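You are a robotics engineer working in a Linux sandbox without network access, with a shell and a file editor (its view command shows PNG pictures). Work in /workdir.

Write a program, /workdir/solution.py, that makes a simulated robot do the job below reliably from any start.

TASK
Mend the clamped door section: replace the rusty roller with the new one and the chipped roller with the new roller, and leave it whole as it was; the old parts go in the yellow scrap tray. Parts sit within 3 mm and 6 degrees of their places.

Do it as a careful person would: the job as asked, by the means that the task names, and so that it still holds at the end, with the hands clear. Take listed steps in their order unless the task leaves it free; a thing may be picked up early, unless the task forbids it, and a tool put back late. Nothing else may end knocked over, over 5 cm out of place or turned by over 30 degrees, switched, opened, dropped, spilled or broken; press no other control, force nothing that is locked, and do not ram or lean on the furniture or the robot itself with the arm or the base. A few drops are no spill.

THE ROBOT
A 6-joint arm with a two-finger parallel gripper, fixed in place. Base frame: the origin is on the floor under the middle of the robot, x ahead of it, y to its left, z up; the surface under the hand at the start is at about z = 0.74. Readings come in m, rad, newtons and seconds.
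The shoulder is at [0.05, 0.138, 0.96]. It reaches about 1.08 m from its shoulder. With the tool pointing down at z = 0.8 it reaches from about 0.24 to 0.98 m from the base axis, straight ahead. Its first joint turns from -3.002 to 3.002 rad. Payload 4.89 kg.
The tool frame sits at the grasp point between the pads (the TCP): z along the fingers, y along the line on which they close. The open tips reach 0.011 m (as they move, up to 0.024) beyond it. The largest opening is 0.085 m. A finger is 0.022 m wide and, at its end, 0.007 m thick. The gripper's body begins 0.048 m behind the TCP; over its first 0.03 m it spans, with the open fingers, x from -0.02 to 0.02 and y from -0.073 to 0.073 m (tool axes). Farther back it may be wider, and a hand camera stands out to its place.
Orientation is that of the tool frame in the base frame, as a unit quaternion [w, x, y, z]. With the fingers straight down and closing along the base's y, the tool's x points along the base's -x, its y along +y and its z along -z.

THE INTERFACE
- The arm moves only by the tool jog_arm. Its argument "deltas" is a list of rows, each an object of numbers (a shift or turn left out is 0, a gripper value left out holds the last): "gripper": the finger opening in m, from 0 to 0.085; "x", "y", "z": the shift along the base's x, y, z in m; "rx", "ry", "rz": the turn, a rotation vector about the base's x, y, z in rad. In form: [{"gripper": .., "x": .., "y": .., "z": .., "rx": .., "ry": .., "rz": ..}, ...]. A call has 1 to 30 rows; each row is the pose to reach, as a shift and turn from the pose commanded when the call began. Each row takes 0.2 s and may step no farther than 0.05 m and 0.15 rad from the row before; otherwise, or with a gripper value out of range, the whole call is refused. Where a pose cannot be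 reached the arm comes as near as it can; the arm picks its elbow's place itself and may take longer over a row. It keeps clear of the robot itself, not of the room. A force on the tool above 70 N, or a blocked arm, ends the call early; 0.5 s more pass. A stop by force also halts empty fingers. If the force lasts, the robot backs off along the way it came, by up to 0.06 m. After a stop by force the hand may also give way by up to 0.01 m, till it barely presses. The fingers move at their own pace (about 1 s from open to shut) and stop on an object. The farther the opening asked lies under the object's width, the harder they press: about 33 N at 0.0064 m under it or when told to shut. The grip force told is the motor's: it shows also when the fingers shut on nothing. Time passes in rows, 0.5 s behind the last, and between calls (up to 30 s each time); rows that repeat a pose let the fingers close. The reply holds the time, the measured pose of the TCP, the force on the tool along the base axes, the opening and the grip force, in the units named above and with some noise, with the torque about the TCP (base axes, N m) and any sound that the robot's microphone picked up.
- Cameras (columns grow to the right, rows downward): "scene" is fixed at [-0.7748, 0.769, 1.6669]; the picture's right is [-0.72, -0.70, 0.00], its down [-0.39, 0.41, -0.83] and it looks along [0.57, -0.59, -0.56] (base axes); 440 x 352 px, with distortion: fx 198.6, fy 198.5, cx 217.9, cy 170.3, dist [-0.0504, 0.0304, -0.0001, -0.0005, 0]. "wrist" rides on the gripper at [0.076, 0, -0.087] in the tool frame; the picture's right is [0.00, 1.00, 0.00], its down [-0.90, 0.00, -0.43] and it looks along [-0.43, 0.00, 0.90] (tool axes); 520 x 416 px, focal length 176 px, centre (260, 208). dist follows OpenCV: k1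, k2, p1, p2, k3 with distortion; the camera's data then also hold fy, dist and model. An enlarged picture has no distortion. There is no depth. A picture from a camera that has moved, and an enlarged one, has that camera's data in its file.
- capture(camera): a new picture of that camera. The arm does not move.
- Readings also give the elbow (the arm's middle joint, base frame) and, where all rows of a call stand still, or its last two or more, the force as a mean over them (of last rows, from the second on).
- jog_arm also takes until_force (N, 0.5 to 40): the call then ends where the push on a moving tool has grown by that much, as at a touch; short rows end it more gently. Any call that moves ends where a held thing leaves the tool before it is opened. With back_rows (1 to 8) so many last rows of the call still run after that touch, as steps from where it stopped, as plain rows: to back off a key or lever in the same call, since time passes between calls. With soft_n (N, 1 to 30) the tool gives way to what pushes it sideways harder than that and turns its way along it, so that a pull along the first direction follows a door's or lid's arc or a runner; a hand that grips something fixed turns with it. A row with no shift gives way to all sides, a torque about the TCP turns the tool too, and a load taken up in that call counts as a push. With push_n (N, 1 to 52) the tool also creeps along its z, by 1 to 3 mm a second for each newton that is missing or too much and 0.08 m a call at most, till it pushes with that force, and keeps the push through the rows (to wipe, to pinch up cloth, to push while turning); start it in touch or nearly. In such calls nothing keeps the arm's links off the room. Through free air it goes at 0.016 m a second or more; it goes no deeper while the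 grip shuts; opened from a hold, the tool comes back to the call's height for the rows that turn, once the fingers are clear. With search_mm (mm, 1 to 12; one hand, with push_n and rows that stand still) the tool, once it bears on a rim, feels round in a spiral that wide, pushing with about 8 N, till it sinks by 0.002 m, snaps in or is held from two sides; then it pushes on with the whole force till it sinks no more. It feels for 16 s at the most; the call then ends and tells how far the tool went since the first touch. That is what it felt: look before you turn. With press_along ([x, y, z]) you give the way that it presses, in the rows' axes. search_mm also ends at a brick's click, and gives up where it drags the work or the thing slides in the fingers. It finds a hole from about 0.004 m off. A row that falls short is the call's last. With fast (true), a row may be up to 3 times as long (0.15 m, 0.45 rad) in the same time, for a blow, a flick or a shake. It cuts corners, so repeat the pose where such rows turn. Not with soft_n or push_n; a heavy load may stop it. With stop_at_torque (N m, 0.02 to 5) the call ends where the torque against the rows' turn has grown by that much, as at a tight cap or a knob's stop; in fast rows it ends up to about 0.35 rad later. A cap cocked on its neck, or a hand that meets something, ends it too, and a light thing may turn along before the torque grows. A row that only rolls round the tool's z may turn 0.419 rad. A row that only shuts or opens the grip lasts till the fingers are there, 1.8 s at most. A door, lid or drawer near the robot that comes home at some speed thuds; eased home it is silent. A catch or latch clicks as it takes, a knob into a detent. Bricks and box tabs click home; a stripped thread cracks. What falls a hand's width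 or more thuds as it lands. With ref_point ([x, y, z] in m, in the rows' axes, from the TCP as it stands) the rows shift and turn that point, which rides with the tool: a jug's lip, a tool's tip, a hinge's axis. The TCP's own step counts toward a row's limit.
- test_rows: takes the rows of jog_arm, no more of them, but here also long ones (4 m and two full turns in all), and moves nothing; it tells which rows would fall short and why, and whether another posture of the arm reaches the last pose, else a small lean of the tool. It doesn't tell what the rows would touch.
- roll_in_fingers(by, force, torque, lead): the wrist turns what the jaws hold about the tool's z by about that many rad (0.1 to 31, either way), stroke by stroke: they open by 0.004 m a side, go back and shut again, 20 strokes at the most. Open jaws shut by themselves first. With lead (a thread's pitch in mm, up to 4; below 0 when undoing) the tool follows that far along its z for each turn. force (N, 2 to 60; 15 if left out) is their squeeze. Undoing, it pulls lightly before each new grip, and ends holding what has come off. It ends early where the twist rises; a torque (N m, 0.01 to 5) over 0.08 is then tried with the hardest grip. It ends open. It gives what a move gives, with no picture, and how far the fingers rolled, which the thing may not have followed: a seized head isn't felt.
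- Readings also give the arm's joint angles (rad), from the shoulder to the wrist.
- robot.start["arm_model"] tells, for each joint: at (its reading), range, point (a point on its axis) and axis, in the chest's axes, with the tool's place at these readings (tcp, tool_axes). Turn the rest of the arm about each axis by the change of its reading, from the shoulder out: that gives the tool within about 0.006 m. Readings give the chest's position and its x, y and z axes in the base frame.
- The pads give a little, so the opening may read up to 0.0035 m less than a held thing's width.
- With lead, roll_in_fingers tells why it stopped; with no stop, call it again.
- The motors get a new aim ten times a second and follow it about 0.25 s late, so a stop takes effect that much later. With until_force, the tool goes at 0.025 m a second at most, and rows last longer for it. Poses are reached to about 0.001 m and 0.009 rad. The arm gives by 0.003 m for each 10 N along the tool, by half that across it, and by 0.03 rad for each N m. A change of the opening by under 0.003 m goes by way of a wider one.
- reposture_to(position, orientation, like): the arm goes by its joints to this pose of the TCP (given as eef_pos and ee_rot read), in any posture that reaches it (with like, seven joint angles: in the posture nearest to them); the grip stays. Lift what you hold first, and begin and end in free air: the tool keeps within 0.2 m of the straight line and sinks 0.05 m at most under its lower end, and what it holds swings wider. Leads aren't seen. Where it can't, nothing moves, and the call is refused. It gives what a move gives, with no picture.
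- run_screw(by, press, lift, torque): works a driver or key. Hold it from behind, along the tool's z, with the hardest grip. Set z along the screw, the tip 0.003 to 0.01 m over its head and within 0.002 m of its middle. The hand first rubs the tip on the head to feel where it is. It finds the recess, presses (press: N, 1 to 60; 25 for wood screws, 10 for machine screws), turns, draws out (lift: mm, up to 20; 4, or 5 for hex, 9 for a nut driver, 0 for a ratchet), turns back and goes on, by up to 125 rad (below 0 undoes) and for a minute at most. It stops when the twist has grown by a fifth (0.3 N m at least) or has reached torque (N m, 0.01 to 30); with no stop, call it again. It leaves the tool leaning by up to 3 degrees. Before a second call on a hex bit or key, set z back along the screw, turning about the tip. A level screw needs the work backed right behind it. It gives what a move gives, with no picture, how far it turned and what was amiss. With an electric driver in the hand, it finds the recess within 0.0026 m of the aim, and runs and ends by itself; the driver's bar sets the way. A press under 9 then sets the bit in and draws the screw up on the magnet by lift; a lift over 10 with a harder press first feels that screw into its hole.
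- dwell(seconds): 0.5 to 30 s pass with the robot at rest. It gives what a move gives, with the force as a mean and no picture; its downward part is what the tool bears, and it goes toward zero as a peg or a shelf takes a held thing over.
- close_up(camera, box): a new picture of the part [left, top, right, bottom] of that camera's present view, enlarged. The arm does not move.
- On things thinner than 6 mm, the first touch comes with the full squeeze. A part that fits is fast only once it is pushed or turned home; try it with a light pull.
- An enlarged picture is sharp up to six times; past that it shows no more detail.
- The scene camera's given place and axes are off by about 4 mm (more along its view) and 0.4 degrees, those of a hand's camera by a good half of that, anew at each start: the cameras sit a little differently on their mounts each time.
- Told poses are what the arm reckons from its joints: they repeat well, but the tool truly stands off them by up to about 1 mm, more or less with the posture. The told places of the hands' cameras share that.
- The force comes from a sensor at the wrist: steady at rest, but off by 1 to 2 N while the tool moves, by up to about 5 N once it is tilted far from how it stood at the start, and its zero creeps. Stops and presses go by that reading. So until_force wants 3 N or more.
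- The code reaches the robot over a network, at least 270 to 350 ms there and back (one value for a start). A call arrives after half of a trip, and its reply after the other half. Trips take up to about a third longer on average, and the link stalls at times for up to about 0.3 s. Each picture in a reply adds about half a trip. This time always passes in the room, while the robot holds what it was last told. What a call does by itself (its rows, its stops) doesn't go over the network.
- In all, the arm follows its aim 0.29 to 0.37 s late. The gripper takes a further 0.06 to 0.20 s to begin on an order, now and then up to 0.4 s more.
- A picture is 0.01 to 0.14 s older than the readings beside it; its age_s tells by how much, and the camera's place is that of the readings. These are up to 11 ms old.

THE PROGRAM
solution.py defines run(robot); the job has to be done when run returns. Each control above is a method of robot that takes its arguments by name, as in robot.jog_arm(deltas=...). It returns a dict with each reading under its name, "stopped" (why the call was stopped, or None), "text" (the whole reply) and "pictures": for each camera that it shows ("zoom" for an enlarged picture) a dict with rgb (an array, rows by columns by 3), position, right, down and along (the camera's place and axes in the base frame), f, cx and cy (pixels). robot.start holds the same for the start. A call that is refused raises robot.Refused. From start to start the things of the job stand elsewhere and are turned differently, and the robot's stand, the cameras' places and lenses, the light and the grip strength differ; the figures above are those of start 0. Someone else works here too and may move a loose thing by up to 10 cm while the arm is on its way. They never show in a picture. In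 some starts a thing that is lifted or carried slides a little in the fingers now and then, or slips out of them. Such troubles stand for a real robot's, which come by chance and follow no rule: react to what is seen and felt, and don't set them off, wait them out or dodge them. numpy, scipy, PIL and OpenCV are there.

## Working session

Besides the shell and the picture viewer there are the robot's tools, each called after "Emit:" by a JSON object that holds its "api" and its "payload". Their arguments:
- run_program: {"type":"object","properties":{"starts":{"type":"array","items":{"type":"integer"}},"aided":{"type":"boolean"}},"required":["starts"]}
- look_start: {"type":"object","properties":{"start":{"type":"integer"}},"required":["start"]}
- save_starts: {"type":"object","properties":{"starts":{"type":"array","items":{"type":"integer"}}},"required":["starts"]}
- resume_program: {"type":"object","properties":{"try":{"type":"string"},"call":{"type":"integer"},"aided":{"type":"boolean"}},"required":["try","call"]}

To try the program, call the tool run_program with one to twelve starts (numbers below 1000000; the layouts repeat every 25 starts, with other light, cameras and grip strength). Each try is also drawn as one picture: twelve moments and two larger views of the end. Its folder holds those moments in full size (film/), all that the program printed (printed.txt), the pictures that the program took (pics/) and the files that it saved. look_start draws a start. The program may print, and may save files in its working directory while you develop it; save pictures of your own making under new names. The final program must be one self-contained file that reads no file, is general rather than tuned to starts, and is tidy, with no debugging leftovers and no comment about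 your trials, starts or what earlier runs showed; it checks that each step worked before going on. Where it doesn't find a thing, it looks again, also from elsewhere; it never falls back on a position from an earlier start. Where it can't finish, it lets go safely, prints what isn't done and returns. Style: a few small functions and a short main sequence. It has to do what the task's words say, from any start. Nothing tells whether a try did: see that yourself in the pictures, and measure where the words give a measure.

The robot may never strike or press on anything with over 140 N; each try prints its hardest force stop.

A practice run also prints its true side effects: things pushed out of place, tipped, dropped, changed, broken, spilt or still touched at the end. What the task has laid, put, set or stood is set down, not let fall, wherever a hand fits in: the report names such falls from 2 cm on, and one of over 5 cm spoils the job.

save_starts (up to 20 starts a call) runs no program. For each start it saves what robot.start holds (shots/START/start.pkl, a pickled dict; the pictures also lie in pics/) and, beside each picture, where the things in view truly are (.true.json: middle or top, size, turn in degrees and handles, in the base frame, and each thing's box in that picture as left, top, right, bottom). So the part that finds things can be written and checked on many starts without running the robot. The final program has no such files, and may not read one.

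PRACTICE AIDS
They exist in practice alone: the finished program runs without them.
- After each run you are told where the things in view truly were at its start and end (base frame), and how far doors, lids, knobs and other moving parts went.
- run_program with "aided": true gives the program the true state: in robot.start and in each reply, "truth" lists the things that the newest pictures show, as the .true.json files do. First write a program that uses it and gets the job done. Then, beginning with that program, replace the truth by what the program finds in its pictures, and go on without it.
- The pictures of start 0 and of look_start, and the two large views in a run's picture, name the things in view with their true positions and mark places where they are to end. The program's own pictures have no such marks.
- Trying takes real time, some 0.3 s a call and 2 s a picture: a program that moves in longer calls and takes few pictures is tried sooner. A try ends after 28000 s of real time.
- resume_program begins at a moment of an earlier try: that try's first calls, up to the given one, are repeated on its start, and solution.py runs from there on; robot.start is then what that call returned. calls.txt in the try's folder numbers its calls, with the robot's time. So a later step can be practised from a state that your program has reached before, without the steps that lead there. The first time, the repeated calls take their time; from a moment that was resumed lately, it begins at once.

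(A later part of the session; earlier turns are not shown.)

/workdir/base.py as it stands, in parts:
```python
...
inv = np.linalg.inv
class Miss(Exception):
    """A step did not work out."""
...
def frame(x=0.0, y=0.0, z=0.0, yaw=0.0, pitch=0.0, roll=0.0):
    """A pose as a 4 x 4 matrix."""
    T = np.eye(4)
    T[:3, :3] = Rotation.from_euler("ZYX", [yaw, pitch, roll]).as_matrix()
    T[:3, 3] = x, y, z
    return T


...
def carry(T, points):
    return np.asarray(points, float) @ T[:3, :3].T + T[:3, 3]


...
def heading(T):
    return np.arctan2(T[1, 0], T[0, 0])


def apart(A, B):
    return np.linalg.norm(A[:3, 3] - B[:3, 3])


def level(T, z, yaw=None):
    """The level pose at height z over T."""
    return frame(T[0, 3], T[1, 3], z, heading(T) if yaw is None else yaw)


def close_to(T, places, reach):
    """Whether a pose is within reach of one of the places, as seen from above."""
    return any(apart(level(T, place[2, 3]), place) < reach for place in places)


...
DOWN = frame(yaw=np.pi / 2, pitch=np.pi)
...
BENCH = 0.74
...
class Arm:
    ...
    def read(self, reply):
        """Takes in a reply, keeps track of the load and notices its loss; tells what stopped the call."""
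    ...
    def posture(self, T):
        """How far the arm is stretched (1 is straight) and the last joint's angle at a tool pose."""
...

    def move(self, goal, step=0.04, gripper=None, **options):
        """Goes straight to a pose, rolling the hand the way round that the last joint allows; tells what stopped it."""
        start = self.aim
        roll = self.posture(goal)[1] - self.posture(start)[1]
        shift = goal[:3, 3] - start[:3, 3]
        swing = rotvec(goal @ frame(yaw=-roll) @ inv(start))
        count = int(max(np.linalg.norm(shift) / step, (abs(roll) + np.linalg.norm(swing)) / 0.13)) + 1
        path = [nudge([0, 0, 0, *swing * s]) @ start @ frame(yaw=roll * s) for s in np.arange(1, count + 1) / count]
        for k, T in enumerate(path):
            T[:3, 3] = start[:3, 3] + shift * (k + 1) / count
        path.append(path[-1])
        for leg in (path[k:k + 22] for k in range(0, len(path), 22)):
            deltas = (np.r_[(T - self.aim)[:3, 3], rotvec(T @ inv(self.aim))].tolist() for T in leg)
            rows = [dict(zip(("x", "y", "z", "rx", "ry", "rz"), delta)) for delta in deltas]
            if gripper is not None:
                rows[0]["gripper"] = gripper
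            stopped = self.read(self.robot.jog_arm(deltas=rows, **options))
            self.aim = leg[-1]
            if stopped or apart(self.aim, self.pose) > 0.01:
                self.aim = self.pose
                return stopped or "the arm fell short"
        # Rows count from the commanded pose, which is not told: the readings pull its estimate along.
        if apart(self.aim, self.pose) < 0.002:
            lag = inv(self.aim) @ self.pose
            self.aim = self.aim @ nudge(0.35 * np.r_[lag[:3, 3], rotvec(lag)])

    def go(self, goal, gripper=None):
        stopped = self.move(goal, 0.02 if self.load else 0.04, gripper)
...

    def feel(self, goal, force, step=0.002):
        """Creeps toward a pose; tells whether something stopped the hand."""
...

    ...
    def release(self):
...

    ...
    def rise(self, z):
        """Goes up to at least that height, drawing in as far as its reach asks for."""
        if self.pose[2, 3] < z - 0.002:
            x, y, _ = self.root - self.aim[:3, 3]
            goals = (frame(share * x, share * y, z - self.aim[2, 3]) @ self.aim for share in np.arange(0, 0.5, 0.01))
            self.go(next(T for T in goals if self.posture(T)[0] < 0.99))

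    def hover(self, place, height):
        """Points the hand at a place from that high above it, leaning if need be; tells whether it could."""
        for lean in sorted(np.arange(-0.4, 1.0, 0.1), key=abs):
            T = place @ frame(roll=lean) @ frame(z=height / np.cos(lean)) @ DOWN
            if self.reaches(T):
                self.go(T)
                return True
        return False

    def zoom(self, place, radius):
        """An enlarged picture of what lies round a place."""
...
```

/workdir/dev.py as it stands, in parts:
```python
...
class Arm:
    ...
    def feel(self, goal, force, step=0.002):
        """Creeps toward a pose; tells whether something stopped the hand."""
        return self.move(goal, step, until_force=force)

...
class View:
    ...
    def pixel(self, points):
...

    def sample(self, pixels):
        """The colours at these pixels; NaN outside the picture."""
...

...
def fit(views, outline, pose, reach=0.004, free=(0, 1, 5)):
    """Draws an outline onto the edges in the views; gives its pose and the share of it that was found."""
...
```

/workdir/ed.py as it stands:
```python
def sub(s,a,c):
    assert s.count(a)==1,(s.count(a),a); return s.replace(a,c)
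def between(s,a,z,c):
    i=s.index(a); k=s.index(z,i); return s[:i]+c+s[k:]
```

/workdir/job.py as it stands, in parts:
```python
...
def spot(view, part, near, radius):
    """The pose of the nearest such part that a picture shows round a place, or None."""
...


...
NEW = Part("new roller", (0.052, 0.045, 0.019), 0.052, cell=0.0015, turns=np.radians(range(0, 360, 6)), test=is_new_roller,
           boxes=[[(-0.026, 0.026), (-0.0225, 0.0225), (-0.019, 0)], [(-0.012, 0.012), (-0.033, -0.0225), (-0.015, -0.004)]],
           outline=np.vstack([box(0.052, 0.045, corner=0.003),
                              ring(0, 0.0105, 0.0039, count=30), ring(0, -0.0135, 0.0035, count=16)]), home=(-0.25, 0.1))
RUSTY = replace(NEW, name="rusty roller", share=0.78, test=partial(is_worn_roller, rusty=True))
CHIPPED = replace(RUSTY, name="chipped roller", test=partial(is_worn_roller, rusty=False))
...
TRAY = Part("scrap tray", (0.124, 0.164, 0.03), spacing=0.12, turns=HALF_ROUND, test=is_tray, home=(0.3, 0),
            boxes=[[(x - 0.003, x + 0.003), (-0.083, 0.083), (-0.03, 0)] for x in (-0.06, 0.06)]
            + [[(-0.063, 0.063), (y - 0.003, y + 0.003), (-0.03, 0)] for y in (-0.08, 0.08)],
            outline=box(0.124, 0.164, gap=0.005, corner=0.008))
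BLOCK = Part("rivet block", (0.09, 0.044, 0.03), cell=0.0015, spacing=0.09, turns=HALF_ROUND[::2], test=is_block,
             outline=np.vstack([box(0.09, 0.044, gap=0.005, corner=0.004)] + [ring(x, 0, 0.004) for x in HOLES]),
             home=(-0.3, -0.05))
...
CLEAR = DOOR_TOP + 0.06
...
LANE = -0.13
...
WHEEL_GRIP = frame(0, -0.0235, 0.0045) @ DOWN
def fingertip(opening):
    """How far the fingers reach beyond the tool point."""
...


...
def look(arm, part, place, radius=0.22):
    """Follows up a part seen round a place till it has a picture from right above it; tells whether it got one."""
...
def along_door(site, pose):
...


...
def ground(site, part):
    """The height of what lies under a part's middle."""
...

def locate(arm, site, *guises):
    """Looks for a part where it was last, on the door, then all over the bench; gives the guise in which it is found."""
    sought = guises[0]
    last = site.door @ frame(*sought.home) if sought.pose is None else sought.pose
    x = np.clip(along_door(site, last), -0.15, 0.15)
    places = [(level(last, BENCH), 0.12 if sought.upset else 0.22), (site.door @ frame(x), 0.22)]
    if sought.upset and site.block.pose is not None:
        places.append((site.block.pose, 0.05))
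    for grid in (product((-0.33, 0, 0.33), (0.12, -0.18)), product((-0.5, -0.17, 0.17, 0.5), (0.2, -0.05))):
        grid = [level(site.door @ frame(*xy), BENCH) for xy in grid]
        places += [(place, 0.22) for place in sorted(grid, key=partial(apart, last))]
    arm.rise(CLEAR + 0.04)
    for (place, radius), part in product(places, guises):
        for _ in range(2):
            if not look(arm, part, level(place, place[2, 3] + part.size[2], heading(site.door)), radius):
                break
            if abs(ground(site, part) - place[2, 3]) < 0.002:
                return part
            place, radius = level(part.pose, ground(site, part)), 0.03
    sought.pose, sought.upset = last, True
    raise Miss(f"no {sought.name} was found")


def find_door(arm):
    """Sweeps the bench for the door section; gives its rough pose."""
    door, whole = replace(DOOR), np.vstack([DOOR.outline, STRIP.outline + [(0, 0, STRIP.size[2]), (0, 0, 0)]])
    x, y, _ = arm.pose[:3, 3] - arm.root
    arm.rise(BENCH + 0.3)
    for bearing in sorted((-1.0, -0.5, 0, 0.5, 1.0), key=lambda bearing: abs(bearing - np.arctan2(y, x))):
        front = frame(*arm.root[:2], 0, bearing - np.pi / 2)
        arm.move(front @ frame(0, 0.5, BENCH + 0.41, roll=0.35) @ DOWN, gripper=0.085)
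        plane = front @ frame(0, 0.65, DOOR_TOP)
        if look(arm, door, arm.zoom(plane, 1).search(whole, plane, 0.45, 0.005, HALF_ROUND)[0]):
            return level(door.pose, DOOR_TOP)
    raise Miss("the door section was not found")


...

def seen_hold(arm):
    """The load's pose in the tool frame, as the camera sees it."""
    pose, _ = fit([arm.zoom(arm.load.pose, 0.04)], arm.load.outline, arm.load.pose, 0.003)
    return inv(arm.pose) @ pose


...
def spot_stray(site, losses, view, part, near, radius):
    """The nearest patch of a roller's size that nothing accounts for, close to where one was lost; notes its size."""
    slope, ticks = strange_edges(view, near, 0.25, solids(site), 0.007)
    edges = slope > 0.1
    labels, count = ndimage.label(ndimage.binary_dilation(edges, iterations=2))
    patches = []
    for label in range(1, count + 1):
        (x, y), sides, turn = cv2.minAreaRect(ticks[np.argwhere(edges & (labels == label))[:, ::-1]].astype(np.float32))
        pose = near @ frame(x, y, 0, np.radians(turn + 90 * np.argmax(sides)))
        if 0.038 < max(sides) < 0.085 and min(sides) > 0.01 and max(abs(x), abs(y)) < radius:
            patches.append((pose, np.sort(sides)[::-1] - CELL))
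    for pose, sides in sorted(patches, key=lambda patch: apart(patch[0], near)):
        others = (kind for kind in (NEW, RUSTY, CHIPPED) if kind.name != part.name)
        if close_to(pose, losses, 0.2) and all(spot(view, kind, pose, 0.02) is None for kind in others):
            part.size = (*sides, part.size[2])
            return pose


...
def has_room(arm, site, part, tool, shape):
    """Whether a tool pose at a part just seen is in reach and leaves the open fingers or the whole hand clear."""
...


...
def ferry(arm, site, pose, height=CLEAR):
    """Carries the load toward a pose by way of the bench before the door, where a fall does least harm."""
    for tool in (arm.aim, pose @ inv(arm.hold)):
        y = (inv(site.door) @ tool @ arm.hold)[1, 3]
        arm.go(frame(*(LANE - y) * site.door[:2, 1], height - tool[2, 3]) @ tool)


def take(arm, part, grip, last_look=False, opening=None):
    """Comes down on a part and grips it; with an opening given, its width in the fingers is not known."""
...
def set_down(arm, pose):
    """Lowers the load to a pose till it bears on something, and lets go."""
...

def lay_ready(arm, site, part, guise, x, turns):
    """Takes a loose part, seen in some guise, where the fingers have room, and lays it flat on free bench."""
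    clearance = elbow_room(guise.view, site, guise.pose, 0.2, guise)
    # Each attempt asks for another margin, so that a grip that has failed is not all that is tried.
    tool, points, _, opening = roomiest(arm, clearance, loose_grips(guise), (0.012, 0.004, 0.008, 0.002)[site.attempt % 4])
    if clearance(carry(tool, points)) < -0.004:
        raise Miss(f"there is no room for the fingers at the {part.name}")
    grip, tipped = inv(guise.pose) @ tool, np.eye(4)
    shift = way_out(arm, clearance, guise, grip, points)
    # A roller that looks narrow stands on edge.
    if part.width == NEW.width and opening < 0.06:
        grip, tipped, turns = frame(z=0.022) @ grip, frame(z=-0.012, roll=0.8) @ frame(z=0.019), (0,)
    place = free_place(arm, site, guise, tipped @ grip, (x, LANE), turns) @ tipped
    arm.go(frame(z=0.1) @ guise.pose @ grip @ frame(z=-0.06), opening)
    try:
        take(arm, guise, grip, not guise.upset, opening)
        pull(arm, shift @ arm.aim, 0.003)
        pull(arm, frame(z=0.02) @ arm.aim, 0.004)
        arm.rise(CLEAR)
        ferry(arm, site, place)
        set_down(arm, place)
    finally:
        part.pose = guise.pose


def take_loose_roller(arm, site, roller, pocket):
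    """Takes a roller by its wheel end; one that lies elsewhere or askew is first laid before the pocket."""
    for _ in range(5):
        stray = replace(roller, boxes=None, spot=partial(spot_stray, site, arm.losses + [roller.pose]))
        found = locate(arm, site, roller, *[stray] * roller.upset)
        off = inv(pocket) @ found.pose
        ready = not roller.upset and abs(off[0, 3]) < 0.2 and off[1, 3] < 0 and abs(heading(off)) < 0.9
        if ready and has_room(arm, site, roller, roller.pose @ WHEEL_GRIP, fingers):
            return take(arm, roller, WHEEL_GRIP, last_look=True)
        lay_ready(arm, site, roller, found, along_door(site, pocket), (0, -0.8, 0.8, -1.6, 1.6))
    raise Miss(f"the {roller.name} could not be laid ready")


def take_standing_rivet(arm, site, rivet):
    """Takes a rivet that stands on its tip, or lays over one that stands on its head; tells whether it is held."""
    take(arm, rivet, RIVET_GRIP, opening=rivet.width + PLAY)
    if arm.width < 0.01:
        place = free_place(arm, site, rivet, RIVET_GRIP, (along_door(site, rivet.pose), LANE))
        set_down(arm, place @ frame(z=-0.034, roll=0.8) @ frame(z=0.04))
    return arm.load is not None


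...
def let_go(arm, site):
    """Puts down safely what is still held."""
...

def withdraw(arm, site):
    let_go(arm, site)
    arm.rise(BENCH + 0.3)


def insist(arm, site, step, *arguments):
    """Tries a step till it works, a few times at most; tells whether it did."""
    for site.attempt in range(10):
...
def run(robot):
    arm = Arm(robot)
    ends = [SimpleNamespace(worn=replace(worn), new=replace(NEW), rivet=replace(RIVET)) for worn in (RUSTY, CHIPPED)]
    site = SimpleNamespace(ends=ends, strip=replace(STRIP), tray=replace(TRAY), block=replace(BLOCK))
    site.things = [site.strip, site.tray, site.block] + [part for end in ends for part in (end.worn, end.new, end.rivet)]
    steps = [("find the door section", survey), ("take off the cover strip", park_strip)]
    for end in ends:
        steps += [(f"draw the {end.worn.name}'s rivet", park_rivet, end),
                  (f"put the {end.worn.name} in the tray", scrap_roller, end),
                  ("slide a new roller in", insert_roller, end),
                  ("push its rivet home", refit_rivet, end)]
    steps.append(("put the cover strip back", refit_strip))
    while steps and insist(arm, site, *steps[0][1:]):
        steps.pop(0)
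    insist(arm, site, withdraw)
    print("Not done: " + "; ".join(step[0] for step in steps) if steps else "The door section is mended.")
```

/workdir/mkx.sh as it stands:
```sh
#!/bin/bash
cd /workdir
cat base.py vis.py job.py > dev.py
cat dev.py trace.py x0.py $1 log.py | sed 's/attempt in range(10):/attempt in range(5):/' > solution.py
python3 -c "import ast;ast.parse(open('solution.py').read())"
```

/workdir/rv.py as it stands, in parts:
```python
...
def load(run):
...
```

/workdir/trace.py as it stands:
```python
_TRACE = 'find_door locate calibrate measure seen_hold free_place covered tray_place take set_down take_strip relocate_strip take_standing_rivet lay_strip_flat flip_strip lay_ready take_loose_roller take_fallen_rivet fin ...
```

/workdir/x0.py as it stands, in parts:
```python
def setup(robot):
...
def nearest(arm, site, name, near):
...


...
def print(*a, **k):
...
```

```bash
cd /workdir; python3 - <<'EOF'
from ed import *
b=open('base.py').read()
b=sub(b,'''    def move(self, goal, step=0.04''','''    def within_reach(self, T, most=0.99):
        """The nearest pose toward or away from the arm's foot at which it is neither folded nor stretched too far."""
        x, y, _ = self.root - T[:3, 3]
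        poses = (frame(share * x, share * y) @ T for share in sorted(np.arange(-100, 100) / 200, key=abs))
        return next((pose for pose in poses if 0.2 < self.posture(pose)[0] < most), T)

    def move(self, goal, step=0.04''')
b=sub(b,'''        path.append(path[-1])
''','''        path = [self.within_reach(T, np.inf) for T in path[:-1]] + [goal, goal]
''')
b=between(b,'''            x, y, _ = self.root - self.aim[:3, 3]''','''    def hover''','''            self.go(self.within_reach(frame(z=z - self.aim[2, 3]) @ self.aim))

''')
open('base.py','w').write(b)

s=open('job.py').read()
s=sub(s,'''        arm.go(frame(*(LANE - y) * site.door[:2, 1], height - tool[2, 3]) @ tool)
''','''        arm.go(arm.within_reach(frame(*(LANE - y) * site.door[:2, 1], height - tool[2, 3]) @ tool))
''')
s=between(s,'def locate(arm, site, *guises):','def find_door','''def haunts(site, last, guises):
    """Where to look for a part, how far round and in which guise: where it was, on the door, then all over the bench."""
    if guises[0].upset:
        yield from product([level(last, BENCH)], [0.12], guises)
    yield level(last, BENCH), 0.22, guises[0]
    yield from product([site.door @ frame(np.clip(along_door(site, last), -0.15, 0.15))], [0.22], guises)
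    if guises[0].upset and site.block.pose is not None:
        yield from product([site.block.pose], [0.05], guises)
    for grid in (product((-0.33, 0, 0.33), (0.12, -0.18)), product((-0.5, -0.17, 0.17, 0.5), (0.2, -0.05))):
        places = sorted((level(site.door @ frame(*xy), BENCH) for xy in grid), key=partial(apart, last))
        yield from ((place, 0.22, guise) for guise in guises for place in places)


def locate(arm, site, *guises):
    """Looks for a part till it is found; gives the guise in which it is."""
    sought = guises[0]
    last = site.door @ frame(*sought.home) if sought.pose is None else sought.pose
    arm.rise(CLEAR + 0.04)
    for place, radius, part in haunts(site, last, guises):
        for _ in range(2):
            if not look(arm, part, level(place, place[2, 3] + part.size[2], heading(site.door)), radius):
                break
            if abs(ground(site, part) - place[2, 3]) < 0.002:
                return part
            place, radius = level(part.pose, ground(site, part)), 0.03
    sought.pose, sought.upset = last, True
    raise Miss(f"no {sought.name} was found")


''')
s=sub(s,'''def seen_hold(arm):''','''def mottling(arm, roller):
    """The faint pattern of hues on a new roller's top face, which alone tells its two faces apart."""
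    view = arm.zoom(roller.pose, 0.04)
    pose, _ = fit([view], roller.outline, roller.pose, 0.002)
    x, y = np.meshgrid(np.linspace(-0.022, 0.022, 89), np.linspace(-0.019, 0.019, 77))
    shade = np.log(view.sample(view.pixel(carry(pose, np.dstack([x, y, 0 * x])))) + 5)
    plain = np.hypot(x, abs(y + 0.0015) - 0.012) > 0.0058
    hue = np.nan_to_num(shade[..., 0] - shade[..., 2]) * plain
    fine, coarse = (ndimage.gaussian_filter(hue, r)[plain] / ndimage.gaussian_filter(1.0 * plain, r)[plain] for r in (3, 10))
    return np.sign(fine - coarse)


def seen_hold(arm):''')
s=sub(s,'''        (x, y), sides, turn = cv2.minAreaRect(ticks[np.argwhere(edges & (labels == label))[:, ::-1]].astype(np.float32))
''','''        patch = edges & (labels == label)
        (x, y), sides, turn = cv2.minAreaRect(ticks[np.argwhere(patch)[:, ::-1]].astype(np.float32))
''')
s=sub(s,'''min(sides) > 0.01 and max(abs(x), abs(y)) < radius:''','''min(sides) > 0.01 and max(abs(x), abs(y)) < radius and slope[patch].max() > 0.19:''')
s=sub(s,'''    for pose, sides in sorted(patches, key=lambda patch: apart(patch[0], near)):
        others = (kind for kind in (NEW, RUSTY, CHIPPED) if kind.name != part.name)
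        if close_to(pose, losses, 0.2) and all(spot(view, kind, pose, 0.02) is None for kind in others):
''','''    # A patch may be a shadow, so every third attempt passes over those that were tried before.
    tried = [] if site.attempt % 3 else site.strays
    for pose, sides in sorted(patches, key=lambda patch: apart(patch[0], near)):
        others = (spot(view, kind, pose, 0.02) for kind in (NEW, RUSTY, CHIPPED) if kind.name != part.name)
        if close_to(pose, losses, 0.25) and not close_to(pose, tried, 0.02) and all(other is None for other in others):
''')
s=between(s,'def take_loose_roller(','def take_standing_rivet','''def lies_face_down(arm, site, roller):
    """Whether a new roller shows another face after a fall than before any."""
    if site.face is None:
        site.face = mottling(arm, roller)
    return bool(arm.losses) and np.mean(mottling(arm, roller) * site.face) < 0.25


def flip_roller(arm, site, roller, x):
    """Turns a roller over in two quarter turns by way of its back edge; without room for that, lays it along the lane."""
    middle, quarter = replace(roller, pose=roller.pose @ frame(z=-0.0095)), frame(roll=-np.pi / 2)
    grip = frame(roll=0.7) @ frame(z=fingertip(roller.width) + 0.002) @ DOWN
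    if not all(has_room(arm, site, roller, middle.pose @ turn @ grip, hand) for turn in (np.eye(4), quarter)):
        return lay_ready(arm, site, roller, roller, x, (np.pi / 2, -np.pi / 2))
    roller.upset = True
    for height in (0.0225, 0.0095):
        take(arm, middle, grip)
        set_down(arm, level(middle.pose, BENCH + height) @ quarter)
        middle.pose = level(middle.pose, BENCH + height)


def take_loose_roller(arm, site, roller, pocket):
    """Takes a roller by its wheel end; one that lies elsewhere, askew or face down is first laid before the pocket."""
    for handling in range(9):
        stray = replace(roller, boxes=None, spot=partial(spot_stray, site, arm.losses + [roller.pose]))
        found = locate(arm, site, roller, *[stray] * roller.upset)
        off = inv(pocket) @ found.pose
        ready = not roller.upset and abs(off[0, 3]) < 0.2 and off[1, 3] < 0 and abs(heading(off)) < 0.9
        if found is stray:
            site.strays.append(stray.pose)
        # It fits either way up, so turning it back is given up rather than the job.
        elif roller.name == NEW.name and handling < 5 and site.attempt < 7 and lies_face_down(arm, site, roller):
            flip_roller(arm, site, roller, 0.05 * (-1) ** handling)
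            continue
        elif ready and has_room(arm, site, roller, roller.pose @ WHEEL_GRIP, fingers):
            return take(arm, roller, WHEEL_GRIP, last_look=True)
        lay_ready(arm, site, roller, found, along_door(site, pocket), (0, -0.8, 0.8, -1.6, 1.6))
    raise Miss(f"the {roller.name} could not be laid ready")


''')
s=sub(s,'''def withdraw(arm, site):
    let_go(arm, site)
''','''def withdraw(arm, site):
    """Ends with the hand empty and clear; what cannot be put away is lowered where it is."""
    if arm.load and site.attempt > 2:
        arm.feel(frame(z=BENCH - arm.load.pose[2, 3]) @ arm.aim, 3)
        arm.release()
    let_go(arm, site)
''')
s=sub(s,'tray=replace(TRAY), block=replace(BLOCK))','tray=replace(TRAY), block=replace(BLOCK), face=None, strays=[])')
open('job.py','w').write(s)
x=open('x0.py').read()
x=sub(x,'block=replace(BLOCK))','block=replace(BLOCK), face=None, strays=[])'); open('x0.py','w').write(x)
t=open('trace.py').read().replace('lay_ready ','lay_ready flip_roller lies_face_down has_room '); open('trace.py','w').write(t)
EOF
awk 'length>125 {print FILENAME": "FNR": "length}' base.py job.py
cat > e13.py <<'EOF'

def run(robot):
    global mottling
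    arm, site = setup(robot); D = site.door
    insist(arm, site, park_strip)
    end = site.ends[0]; roller = end.new; seen = []
    _m = mottling
    def mottling(arm, roller):
        m = _m(arm, roller); seen.append((len(_S['pics']) - 1, roller.pose))
        if site.face is not None: print('  likeness %.2f' % np.mean(m * site.face), [t['tilt'] for t in _S['pics'][-1]['truth'] if t['name'] == 'new roller' and np.linalg.norm(np.array(t['centre']) - roller.pose[:3, 3]) < 0.03])
        return m
    def flip(arm, site):
        let_go(arm, site)
        for k in range(4):
            locate(arm, site, roller)
            arm.losses.append(roller.pose)
            if lies_face_down(arm, site, roller): return
            flip_roller(arm, site, roller, 0.05 * (-1) ** k)
        raise Miss('no flip')
    def back(arm, site):
        let_go(arm, site); take_loose_roller(arm, site, roller, end.pocket); let_go(arm, site)
    insist(arm, site, flip); print('flipped?', nearest(arm, site, 'new roller', roller.pose)); roller.upset = True
    insist(arm, site, back); print('back?', nearest(arm, site, 'new roller', roller.pose))
    _pk.dump(seen, open('seen.pkl', 'wb'))
EOF
./mkx.sh e13.py
```

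```text
(no output)
```

Emit:
{"api": "run_program", "payload": {"starts": [111,100,115,117], "aided": true}}

```text
start 111: the program ran to its end; ended at 433 s after 200 calls; force stops 0; side effects: none; picture: runs/051_start111/film.png
truly, at the start (base frame, m): new roller middle [0.716, -0.117, 0.749], turned 15.0 degrees; new roller middle [0.823, -0.049, 0.749], turned 77.0 degrees; cover strip middle [0.585, -0.32, 0.799], turned -90.0 degrees; rusty roller middle [0.574, -0.155, 0.777], turned -90.0 degrees; chipped roller middle [0.574, -0.485, 0.777], turned -90.0 degrees; yellow scrap tray top [0.515, -0.673, 0.744], turned -115.0 degrees; chipped roller wheel middle [0.561, -0.485, 0.777], turned to 0.0 degrees (shut 0.0, open 360.0); rusty roller wheel middle [0.561, -0.155, 0.777], turned to 0.0 degrees (shut 0.0, open 360.0)
truly, at the end (base frame, m): new roller middle [0.455, -0.229, 0.749], turned -91.0 degrees; new roller middle [0.823, -0.049, 0.749], turned 77.0 degrees; push rivet middle [0.585, -0.155, 0.784], turned -90.0 degrees; push rivet middle [0.585, -0.485, 0.784], turned -90.0 degrees; cover strip middle [0.356, -0.32, 0.747], turned -90.0 degrees; rusty roller middle [0.574, -0.155, 0.777], turned -90.0 degrees; chipped roller middle [0.574, -0.485, 0.777], turned -90.0 degrees; yellow scrap tray top [0.515, -0.673, 0.744], turned -115.0 degrees; new roller wheel middle [0.442, -0.229, 0.749], turned to 3.5 degrees (shut 0.0, open 360.0); rusty roller wheel middle [0.561, -0.155, 0.777], turned to 0.0 degrees (shut 0.0, open 360.0); chipped roller wheel middle [0.561, -0.485, 0.777], turned to 0.0 degrees (shut 0.0, open 360.0)
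truly, parts that move: chipped roller wheel turns from 0 (shut) to 360 (open) degrees: 0 at the start, 0 to 0 on the way, 0 at the end; rusty roller wheel turns from 0 (shut) to 360 (open) degrees: 0 at the start, 0 to 0 on the way, 0 at the end; new roller wheel turns from 0 (shut) to 360 (open) degrees: 0 at the start, -0.1 to 3.5 on the way, 3.5 at the end; new roller wheel turns from 0 (shut) to 360 (open) degrees: 0 at the start, 0 to 0 on the way, 0 at the end; new roller wheel turns from 0 (shut) to 360 (open) degrees: 0 at the start, 0 to 0 on the way, 0 at the end; new roller wheel turns from 0 (shut) to 360 (open) degrees: 0.6 at the start, 0.6 to 0.6 on the way, 0.6 at the end
  likeness 0.93 [0]
Miss: the new roller slipped out of the fingers
  likeness 0.91 [0]
  likeness 0.90 [0]
  likeness 0.15 [180]
flipped? (60, -129, 9, 'yaw', 90, 'tilt', 180)
  likeness 0.13 [180]
  likeness 0.90 [0]
Miss: the new roller slipped out of the fingers
  likeness 0.91 [0]
  likeness 0.90 [0]
back? (-91, -131, 9, 'yaw', -1, 'tilt', 0)

start 100: the program ran to its end; ended at 407 s after 181 calls; force stops 0; side effects: none; picture: runs/051_start100/film.png
truly, at the start (base frame, m): new roller middle [0.463, 0.593, 0.749], turned -2.0 degrees; new roller middle [0.496, 0.736, 0.749], turned 108.0 degrees; cover strip middle [0.675, 0.506, 0.799], turned -45.0 degrees; rusty roller middle [0.551, 0.615, 0.777], turned -45.0 degrees; chipped roller middle [0.785, 0.381, 0.777], turned -45.0 degrees; yellow scrap tray top [0.966, 0.304, 0.744], turned -31.0 degrees; new roller wheel middle [0.463, 0.58, 0.749], turned to 0.0 degrees (shut 0.0, open 360.0); rusty roller wheel middle [0.542, 0.605, 0.777], turned to 0.0 degrees (shut 0.0, open 360.0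)
truly, at the end (base frame, m): new roller middle [0.463, 0.593, 0.749], turned -2.0 degrees; new roller middle [0.52, 0.477, 0.749], turned -45.0 degrees; push rivet middle [0.559, 0.622, 0.784], turned -45.0 degrees; push rivet middle [0.792, 0.389, 0.784], turned -45.0 degrees; cover strip middle [0.513, 0.342, 0.747], turned -45.0 degrees; rusty roller middle [0.551, 0.615, 0.777], turned -45.0 degrees; chipped roller middle [0.785, 0.381, 0.777], turned -45.0 degrees; yellow scrap tray top [0.966, 0.304, 0.744], turned -31.0 degrees; new roller wheel middle [0.51, 0.468, 0.749], turned to 4.7 degrees (shut 0.0, open 360.0); rusty roller wheel middle [0.542, 0.605, 0.777], turned to 0.0 degrees (shut 0.0, open 360.0); new roller wheel middle [0.463, 0.58, 0.749], turned to 0.0 degrees (shut 0.0, open 360.0); chipped roller wheel middle [0.775, 0.372, 0.777], turned to 0.0 degrees (shut 0.0, open 360.0); leaflet middle [0.744, 0.737, 0.875], turned -46.0 degrees
truly, parts that move: new roller wheel turns from 0 (shut) to 360 (open) degrees: 0 at the start, 0 to 0 on the way, 0 at the end; rusty roller wheel turns from 0 (shut) to 360 (open) degrees: 0 at the start, 0 to 0 on the way, 0 at the end; chipped roller wheel turns from 0 (shut) to 360 (open) degrees: 0 at the start, 0 to 0 on the way, 0 at the end; new roller wheel turns from 0 (shut) to 360 (open) degrees: 0 at the start, 0 to 0 on the way, 0 at the end; new roller wheel turns from 0 (shut) to 360 (open) degrees: 0 at the start, 0 to 0 on the way, 0 at the end; new roller wheel turns from 0 (shut) to 360 (open) degrees: 4.8 at the start, 4.8 to 5.1 on the way, 5 at the end; new roller wheel turns from 0 (shut) to 360 (open) degrees: 5 at the start, 5 to 5 on the way, 5 at the end; new roller wheel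 turns from 0 (shut) to 360 (open) degrees: 5 at the start, 5 to 5 on the way, 5 at the end
  likeness 0.90 [0]
Miss: the new roller is not where it was
  likeness 0.89 [0]
  likeness 0.88 [0]
  likeness 0.17 [180]
flipped? (60, -129, 9, 'yaw', 90, 'tilt', 180)
  likeness 0.16 [180]
  likeness 0.89 [0]
  likeness 0.88 [0]
back? (-90, -130, 9, 'yaw', 0, 'tilt', 0)

start 115: the program ran to its end; ended at 671 s after 286 calls; force stops 0; side effects: none; picture: runs/051_start115/film.png
truly, at the start (base frame, m): new roller middle [0.481, 0.797, 0.749], turned 109.0 degrees; new roller middle [0.633, 0.682, 0.749], turned -164.0 degrees; cover strip middle [0.711, 0.47, 0.799], turned -45.0 degrees; rusty roller middle [0.587, 0.579, 0.777], turned -45.0 degrees; chipped roller middle [0.82, 0.346, 0.777], turned -45.0 degrees; yellow scrap tray top [0.89, 0.162, 0.744], turned -33.0 degrees; chipped roller wheel middle [0.81, 0.337, 0.777], turned to 0.0 degrees (shut 0.0, open 360.0)
truly, at the end (base frame, m): new roller middle [0.471, 0.527, 0.749], turned -45.0 degrees; new roller middle [0.729, 0.354, 0.766], turned -155.0 degrees; push rivet middle [0.594, 0.587, 0.784], turned -45.0 degrees; push rivet middle [0.827, 0.354, 0.784], turned -45.0 degrees; cover strip middle [0.548, 0.307, 0.747], turned -45.0 degrees; rusty roller middle [0.587, 0.579, 0.777], turned -45.0 degrees; chipped roller middle [0.82, 0.346, 0.777], turned -45.0 degrees; yellow scrap tray top [0.89, 0.162, 0.744], turned -33.0 degrees; rusty roller wheel middle [0.577, 0.57, 0.777], turned to 0.0 degrees (shut 0.0, open 360.0); new roller wheel middle [0.461, 0.517, 0.749], turned to -30.5 degrees (shut 0.0, open 360.0); end block middle [0.396, 0.814, 0.752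], turned -42.0 degrees
truly, parts that move: chipped roller wheel turns from 0 (shut) to 360 (open) degrees: 0 at the start, 0 to 0 on the way, 0 at the end; rusty roller wheel turns from 0 (shut) to 360 (open) degrees: 0 at the start, 0 to 0 on the way, 0 at the end; new roller wheel turns from 0 (shut) to 360 (open) degrees: 0 at the start, -91.1 to 15.4 on the way, -30.5 at the end; new roller wheel turns from 0 (shut) to 360 (open) degrees: 0 at the start, 0 to 0 on the way, 0 at the end; new roller wheel turns from 0 (shut) to 360 (open) degrees: 0 at the start, 0 to 0 on the way, 0 at the end
  likeness 0.88 [0]
  likeness 0.50 [0]
Miss: the new roller is not in the fingers
  likeness 0.86 [0]
  likeness 0.41 [0]
Miss: the new roller slipped out of the fingers
  likeness 0.83 [0]
  likeness 0.77 [0]
  likeness 0.68 [0]
  likeness 0.12 [180]
flipped? (-89, -131, 9, 'yaw', -90, 'tilt', 180)
  likeness 0.09 [180]
  likeness 0.86 [0]
  likeness 0.86 [0]
back? (-209, -129, 9, 'yaw', 0, 'tilt', 0)

start 117: the program ran to its end; ended at 385 s after 171 calls; force stops 0; side effects: none; picture: runs/051_start117/film.png
truly, at the start (base frame, m): new roller middle [0.424, 0.759, 0.749], turned 87.0 degrees; new roller middle [0.305, 0.842, 0.749], turned 162.0 degrees; cover strip middle [0.534, 0.506, 0.799], turned -45.0 degrees; rusty roller middle [0.41, 0.615, 0.777], turned -45.0 degrees; chipped roller middle [0.643, 0.382, 0.777], turned -45.0 degrees; yellow scrap tray top [0.804, 0.286, 0.744], turned -45.0 degrees; chipped roller wheel middle [0.633, 0.372, 0.777], turned to 0.0 degrees (shut 0.0, open 360.0); rusty roller wheel middle [0.4, 0.605, 0.777], turned to 0.0 degrees (shut 0.0, open 360.0); yellow scrap tray middle [0.804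, 0.286, 0.755], turned -45.0 degrees; leaflet middle [0.729, 0.652, 0.875], turned -37.0 degrees
truly, at the end (base frame, m): new roller middle [0.293, 0.562, 0.749], turned -45.0 degrees; new roller middle [0.305, 0.842, 0.749], turned 162.0 degrees; push rivet middle [0.417, 0.622, 0.784], turned -45.0 degrees; push rivet middle [0.65, 0.389, 0.784], turned -45.0 degrees; cover strip middle [0.371, 0.343, 0.747], turned -45.0 degrees; rusty roller middle [0.41, 0.615, 0.777], turned -45.0 degrees; chipped roller middle [0.643, 0.382, 0.777], turned -45.0 degrees; yellow scrap tray top [0.804, 0.286, 0.744], turned -45.0 degrees; rusty roller wheel middle [0.4, 0.605, 0.777], turned to 0.0 degrees (shut 0.0, open 360.0); new roller wheel middle [0.284, 0.552, 0.749], turned to -29.5 degrees (shut 0.0, open 360.0); end block middle [0.219, 0.85, 0.752], turned -42.0 degrees
truly, parts that move: chipped roller wheel turns from 0 (shut) to 360 (open) degrees: 0 at the start, 0 to 0 on the way, 0 at the end; rusty roller wheel turns from 0 (shut) to 360 (open) degrees: 0 at the start, 0 to 0 on the way, 0 at the end; new roller wheel turns from 0 (shut) to 360 (open) degrees: 0 at the start, -29.5 to 1 on the way, -29.5 at the end; new roller wheel turns from 0 (shut) to 360 (open) degrees: 0 at the start, 0 to 0 on the way, 0 at the end; new roller wheel turns from 0 (shut) to 360 (open) degrees: 0 at the start, 0 to 0 on the way, 0 at the end
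  likeness 0.88 [0]
  likeness 0.87 [0]
  likeness 0.12 [180]
flipped? (61, -129, 9, 'yaw', 90, 'tilt', 180)
  likeness 0.15 [180]
  likeness 0.89 [0]
  likeness 0.88 [0]
back? (-210, -130, 9, 'yaw', 0, 'tilt', 0)
```

```bash
cd /workdir; grep -n "" runs/051_start115/log.txt | sed -n '75,260p' | grep -v "< fit\|< best_fit" | sed 's/new roller/NR/g; s/  */ /g; s/until_force/uf/' | cut -c1-150 | head -130; echo; grep -n -B22 "not where it was" runs/051_start100/log.txt | head -40 | sed 's/new roller/NR/g; s/  */ /g' | cut -c1-150
```

```text
76: #37 t84 jog 3 (-0.2036 0.0668 1.0401 y-0.0) lean6 F(-1.2 -0.2 0.2) w0.0380 
77: #38 pic11
84:< locate NR(-0.2035 0.0952 0.7590 y-118.6)
85:> lies_face_down NR(-0.2035 0.0952 0.7590 y-118.6)
86: #39 pic12
88: #40 pic13
90:< lies_face_down False
91:> flip_roller NR(-0.2035 0.0952 0.7590 y-118.6) 0.0500
92: > has_room NR(-0.2035 0.0952 0.7590 y-118.6) (-0.2167 0.1024 0.7673 y151.4)
93: < has_room False
94: > lay_ready NR(-0.2035 0.0952 0.7590 y-118.6) NR(-0.2035 0.0952 0.7590 y-118.6) 0.0500 [1.5708 -1.5708]
95: > free_place NR(-0.2035 0.0952 0.7590 y-118.6) rel[ 0. -0.0179 0.0075]lean9 [0.0500 -0.1300] [1.5708 -1.5708]
96: #41 t91 jog 10 (0.0249 -0.1803 1.0384 y0.0) lean0 F(-0.6 0.6 0.3) w0.0380 
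97: #42 pic14
98: < free_place (0.0600 -0.1300 0.7590 y90.0)
99: #43 t95 jog 11 (-0.2120 0.0993 0.9255 y61.5) lean9 F(-0.5 -1.1 -0.1) w0.0659 
100: > take NR(-0.2035 0.0952 0.7590 y-118.6) rel[ 0. -0.0179 0.0075]lean9 True 0.0660
101: #44 t97 jog 3 (-0.2144 0.1011 0.8521 y61.4) lean9 F(-0.2 -0.2 0.3) w0.0659 
102: #45 t98 jog 3 (-0.2144 0.1011 0.8009 y61.4) lean9 F(-0.6 -0.2 -0.3) w0.0659 
103: #46 pic15 new rol(-0.2039 0.0956 0.7490 y-119.0)t0
105: #47 t101 jog 2 (-0.2159 0.1007 0.7961 y61.4) lean9 F(-0.0 -0.4 0.1) w0.0659 
106: #48 t104 jog 11 uf=6 (-0.2198 0.1030 0.7664 y61.4) lean9 F(-0.1 0.1 -0.8) w0.0659 
107: #49 t106 jog 3 (-0.2199 0.1032 0.7669 y61.5) lean8 F(-0.5 0.2 -0.5) w0.0521 
108: #50 t108 jog 3 uf=35 (-0.2201 0.1033 0.7694 y61.5) lean8 F(-0.4 -0.2 -1.7) w0.0521 
109: #51 t110 jog 7 uf=35 (-0.2201 0.1036 0.7898 y61.5) lean8 F(0.4 -0.2 -2.2) w0.0521 
110: #52 t113 jog 5 (-0.2200 0.1035 0.8524 y61.5) lean8 F(-0.5 0.1 -1.9) w0.0521 
111: #53 t116 jog 13 (-0.2198 -0.1212 0.8519 y61.5) lean8 F(-0.5 -0.5 -1.2) w0.0521 
112: #54 t122 jog 22 (0.0780 -0.1300 0.8514 y-89.8) lean9 F(-0.4 -0.6 -0.6) w0.0521 
113: #55 t123 jog 1 (0.0782 -0.1299 0.8522 y-89.8) lean9 F(-0.8 0.2 -0.9) w0.0521 
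114: > set_down (0.0600 -0.1300 0.7590 y90.0)
115: #56 t124 jog 2 (0.0783 -0.1299 0.8519 y-89.9) lean8 F(-0.4 -0.5 -1.2) w0.0521 
116: #57 t127 jog 5 (0.0782 -0.1301 0.7918 y-89.8) lean8 F(0.6 -0.4 0.0) w0.0521 
117: #58 pic16 new rol(0.0612 -0.1300 0.7740 y90.0)t0
118: HELD NR [ 0.0001 -0.001 -0.0004] tilt 0 want 0
119: #59 t132 jog 22 uf=3 (0.0779 -0.1300 0.7667 y-89.8) lean8 F(0.1 -0.3 0.5) w0.0521 stopped in row 20: the force on the tool changed 
120: #60 t134 jog 3 (0.0779 -0.1300 0.7667 y-89.8) lean8 F(-0.1 -0.4 0.3) w0.0663 
121: #61 t135 jog 2 (0.0753 -0.1302 0.7867 y-89.8) lean8 F(-0.6 0.1 -0.2) w0.0663 
122: #62 t137 jog 3 (0.0747 -0.1304 0.8521 y-89.8) lean8 F(-0.5 -0.5 -0.2) w0.0663 
123:> locate NR(0.0599 -0.1300 0.7588 y90.2)
124: #63 t139 jog 2 (0.0747 -0.1300 0.8922 y-89.8) lean8 F(0.0 0.0 -0.3) w0.0663 
125: #64 t143 jog 15 (0.0598 -0.1303 1.0400 y-0.5) lean0 F(0.1 -0.4 -0.3) w0.0663 
126: #65 pic17
133:< locate NR(0.0608 -0.1302 0.7590 y90.4)
134:> lies_face_down NR(0.0608 -0.1302 0.7590 y90.4)
135: #66 pic18
137:< lies_face_down False
138:> flip_roller NR(0.0608 -0.1302 0.7590 y90.4) -0.0500
139: > has_room NR(0.0608 -0.1302 0.7590 y90.4) (0.0758 -0.1301 0.7673 y0.4)
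140: < has_room True
141: > has_room NR(0.0608 -0.1302 0.7590 y90.4) (0.0430 -0.1303 0.7645 y0.4)
142: < has_room True
143: > take NR(0.0608 -0.1302 0.7495 y90.4) rel[ 0. -0.015 0.0178]lean40
144: #67 t150 jog 22 (0.1139 -0.1295 0.8521 y90.3) lean40 F(1.1 -0.4 0.1) w0.0663 
145: #68 t152 jog 1 (0.1140 -0.1294 0.8520 y90.2) lean40 F(1.1 -1.0 -0.1) w0.0663 
146: #69 t153 jog 2 (0.1145 -0.1295 0.8130 y90.2) lean40 F(0.6 -0.0 -0.3) w0.0663 
147: #70 t158 jog 21 uf=6 (0.0763 -0.1300 0.7673 y90.2) lean40 F(1.0 -0.4 -0.5) w0.0663 
148: #71 t161 jog 3 (0.0763 -0.1300 0.7672 y90.6) lean40 F(1.1 -0.7 0.2) w0.0000 
149: ! take Miss('the NR is not in the fingers')
150:! flip_roller Miss('the NR is not in the fingers')
151:#72 t163 jog 3 (0.0763 -0.1300 0.7672 y90.6) lean40 F(0.9 -0.8 -0.2) w0.0141 
152:#73 t165 jog 4 (0.0764 -0.1300 0.8522 y90.4) lean40 F(0.6 -0.2 -0.8) w0.0141 
153:> let_go
154:> locate NR(0.0608 -0.1302 0.7590 y90.4)
155: #74 t166 jog 2 (0.0763 -0.1300 0.8921 y90.4) lean40 F(0.7 -0.3 0.0) w0.0141 
156: #75 t172 jog 22 (0.0605 -0.1307 1.0401 y0.2) lean0 F(-0.6 0.5 -0.3) w0.0141 
157: #76 pic19
164: #77 t175 jog 3 (-0.0078 -0.1622 1.0395 y0.2) lean0 F(-0.1 -0.1 -0.2) w0.0141 
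165: #78 pic20
172:< locate NR(-0.0078 -0.1620 0.7590 y116.9)
173:> lies_face_down NR(-0.0078 -0.1620 0.7590 y116.9)
174: #79 pic21
176:< lies_face_down False
177:> flip_roller NR(-0.0078 -0.1620 0.7590 y116.9) 0.0500
178: > has_room NR(-0.0078 -0.1620 0.7590 y116.9) (0.0055 -0.1552 0.7673 y26.9)
179: < has_room True
180: > has_room NR(-0.0078 -0.1620 0.7590 y116.9) (-0.0237 -0.1700 0.7645 y26.9)
181: < has_room False
182: > lay_ready NR(-0.0078 -0.1620 0.7590 y116.9) NR(-0.0078 -0.1620 0.7590 y116.9) 0.0500 [1.5708 -1.5708]
183: > free_place NR(-0.0078 -0.1620 0.7590 y116.9) rel[ 0. -0.0053 0.0061]lean0 [0.0500 -0.1300] [1.5708 -1.5708]
184: #80 t179 jog 2 (0.0250 -0.1797 1.0393 y0.2) lean0 F(0.0 0.0 0.3) w0.0141 
185: #81 pic22
186: < free_place (0.0900 -0.1300 0.7590 y90.0)
187: #82 t183 jog 11 (-0.0029 -0.1596 0.9249 y-63.2) lean0 F(-0.4 -0.6 0.0) w0.0732 
188: > take NR(-0.0078 -0.1620 0.7590 y116.9) rel[ 0. -0.0053 0.0061]lean0 False 0.0730
189: #83 t184 jog 3 (-0.0035 -0.1595 0.8523 y-63.1) lean0 F(0.4 -0.2 0.4) w0.0732 
190: #84 t186 jog 2 (-0.0033 -0.1597 0.8254 y-63.1) lean0 F(-0.0 -0.7 0.2) w0.0732 
191: #85 t192 jog 22 uf=6 (-0.0034 -0.1594 0.7650 y-63.1) lean0 F(-0.4 -0.2 0.1) w0.0732 
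192: #86 t194 jog 3 (-0.0035 -0.1596 0.7651 y-63.1) lean0 F(0.5 0.1 0.4) w0.0521 
193: #87 t198 jog 13 uf=35 (0.0220 -0.1351 0.7676 y-63.1) lean0 F(-0.6 0.4 -0.9) w0.0521 
194: #88 t201 jog 7 uf=35 (0.0218 -0.1348 0.7881 y-63.1) lean0 F(-0.4 0.4 -0.9) w0.0521 
195: #89 t203 jog 5 (0.0218 -0.1348 0.8523 y-63.1) lean0 F(-0.3 -0.6 -1.6) w0.0521 
196: #90 t204 jog 2 (0.0217 -0.1279 0.8518 y-63.1) lean0 F(-0.1 0.1 -1.2) w0.0521 
197: #91 t206 jog 5 (0.0951 -0.1296 0.8519 y-90.0) lean0 F(-0.5 -0.5 -0.9) w0.0521 
198: > set_down (0.0900 -0.1300 0.7590 y90.0)
199: #92 t208 jog 2 (0.0948 -0.1296 0.8518 y-89.9) lean0 F(-0.5 -0.6 -0.5) w0.0521 
200: #93 t210 jog 5 (0.0944 -0.1301 0.7902 y-90.0) lean0 F(0.4 0.4 -0.3) w0.0521 
201: #94 pic23 new rol(0.0895 -0.1300 0.7740 y90.0)t1
202: HELD NR [-0. -0. -0.0006] tilt 1 want 0
203: #95 t215 jog 22 uf=3 (0.0948 -0.1298 0.7653 y-90.0) lean0 F(0.2 -0.1 0.5) w0.0521 stopped in row 20: the force on the tool changed 
204: #96 t217 jog 3 (0.0948 -0.1298 0.7653 y-89.9) lean0 F(0.2 0.1 -0.1) w0.0663 
205: #97 t219 jog 2 (0.0946 -0.1301 0.7852 y-89.9) lean0 F(-0.7 -0.3 -0.3) w0.0663 
206: #98 t221 jog 3 (0.0946 -0.1303 0.8523 y-89.9) lean0 F(0.3 -0.0 -1.0) w0.0663 
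207:> locate NR(0.0899 -0.1298 0.7592 y90.0)
208: #99 t222 jog 2 (0.0948 -0.1303 0.8921 y-89.9) lean0 F(0.2 -0.4 -0.4) w0.0663 
209: #100 t226 jog 14 (0.0899 -0.1302 1.0402 y0.0) lean0 F(-0.2 0.4 -0.1) w0.0663 
210: #101 pic24
217:< locate NR(0.0901 -0.1297 0.7590 y89.9)
218:> lies_face_down NR(0.0901 -0.1297 0.7590 y89.9)
219: #102 pic25
221:< lies_face_down False
222:> flip_roller NR(0.0901 -0.1297 0.7590 y89.9) -0.0500
223: > has_room NR(0.0901 -0.1297 0.7590 y89.9) (0.1051 -0.1297 0.7673 y-0.1)
224: < has_room True
225: > has_room NR(0.0901 -0.1297 0.7590 y89.9) (0.0723 -0.1296 0.7645 y-0.1)
226: < has_room True
227: > take NR(0.0901 -0.1297 0.7495 y89.9) rel[ 0. -0.015 0.0178]lean40
228: #103 t234 jog 22 (0.1436 -0.1295 0.8519 y89.9) lean40 F(0.5 -0.5 0.2) w0.0663 
229: #104 t235 jog 2 (0.1433 -0.1296 0.8131 y89.9) lean40 F(0.7 -0.7 -0.2) w0.0663 
230: #105 t240 jog 21 uf=6 (0.1052 -0.1298 0.7674 y89.9) lean40 F(1.0 -0.7 0.7) w0.0663 
231: #106 t243 jog 3 (0.1053 -0.1299 0.7676 y89.8) lean40 F(1.3 -0.6 0.7) w0.0521 
232: > set_down (0.0901 -0.1297 0.7625 y89.9)
233: #107 t245 jog 6 (0.1054 -0.1297 0.8517 y89.8) lean40 F(0.7 -0.4 -1.7) w0.0521 
234: #108 t250 jog 18 (0.0719 -0.1295 0.8523 y89.7) lean50 F(-0.9 0.9 1.5) w0.0000 stopped in row 18: the held thing left the tool; 
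235: ! set_down Miss('the NR slipped out of the fingers')
236:! flip_roller Miss('the NR slipped out of the fingers')
237:#109 t252 jog 3 (0.0719 -0.1295 0.8524 y89.7) lean50 F(-1.1 1.2 1.6) w0.0141 
238:> let_go
239:> locate NR(0.0901 -0.1297 0.7590 y89.9)
240: #110 t254 jog 2 (0.0722 -0.1298 0.8921 y89.7) lean50 F(-2.1 1.1 1.6) w0.0141 
241: #111 t259 jog 19 (0.0898 -0.1304 1.0400 y0.1) lean0 F(-0.8 0.0 -0.2) w0.0141 

83- < best_fit [(-0.1051 0.0591 0.7590 y0.2) 0.7121]
84-< locate NR(-0.2898 0.0354 0.7590 y153.2)
85-> lies_face_down NR(-0.2898 0.0354 0.7590 y153.2)
86- #39 pic12
87- < fit [(-0.2899 0.0356 0.7590 y153.3) 0.9961]
88- #40 pic13
89- < fit [(-0.2899 0.0355 0.7590 y153.3) 0.9962]
90-< lies_face_down False
91-> flip_roller NR(-0.2898 0.0354 0.7590 y153.2) 0.0500
92- > has_room NR(-0.2898 0.0354 0.7590 y153.2) (-0.2830 0.0488 0.7673 y63.2)
93- < has_room False
94- > lay_ready NR(-0.2898 0.0354 0.7590 y153.2) NR(-0.2898 0.0354 0.7590 y153.2) 0.0500 [1.5708 -1.5708]
95- > free_place NR(-0.2898 0.0354 0.7590 y153.2) rel[ 0. -0.0052 0.0054]lean0 [0.0500 -0.1300] [1.5708 -1.5708]
96- #41 t89 jog 11 (0.0246 -0.1799 1.0393 y0.0) lean0 F(0.1 0.3 -0.4) w0.0380 
97- #42 pic14
98- < free_place (0.0600 -0.1300 0.7590 y90.0)
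99- #43 t94 jog 11 (-0.2866 0.0401 0.9251 y63.2) lean0 F(0.1 0.6 -0.8) w0.0700 
100- > take NR(-0.2898 0.0354 0.7590 y153.2) rel[ 0. -0.0052 0.0054]lean0 True 0.0695
101- #44 t95 jog 3 (-0.2865 0.0399 0.8522 y63.2) lean0 F(0.4 0.4 -0.8) w0.0700 
102- #45 t97 jog 3 (-0.2876 0.0404 0.7994 y63.2) lean0 F(-0.1 0.6 0.0) w0.0700 
103- #46 pic15 new rol(-0.3647 0.0415 0.7490 y109.0)t0
104- < fit [(-0.2902 0.0353 0.7590 y155.1) 0.1136]
105: ! take Miss('the NR is not where it was')
106: ! lay_ready Miss('the NR is not where it was')
107:! flip_roller Miss('the NR is not where it was')
```

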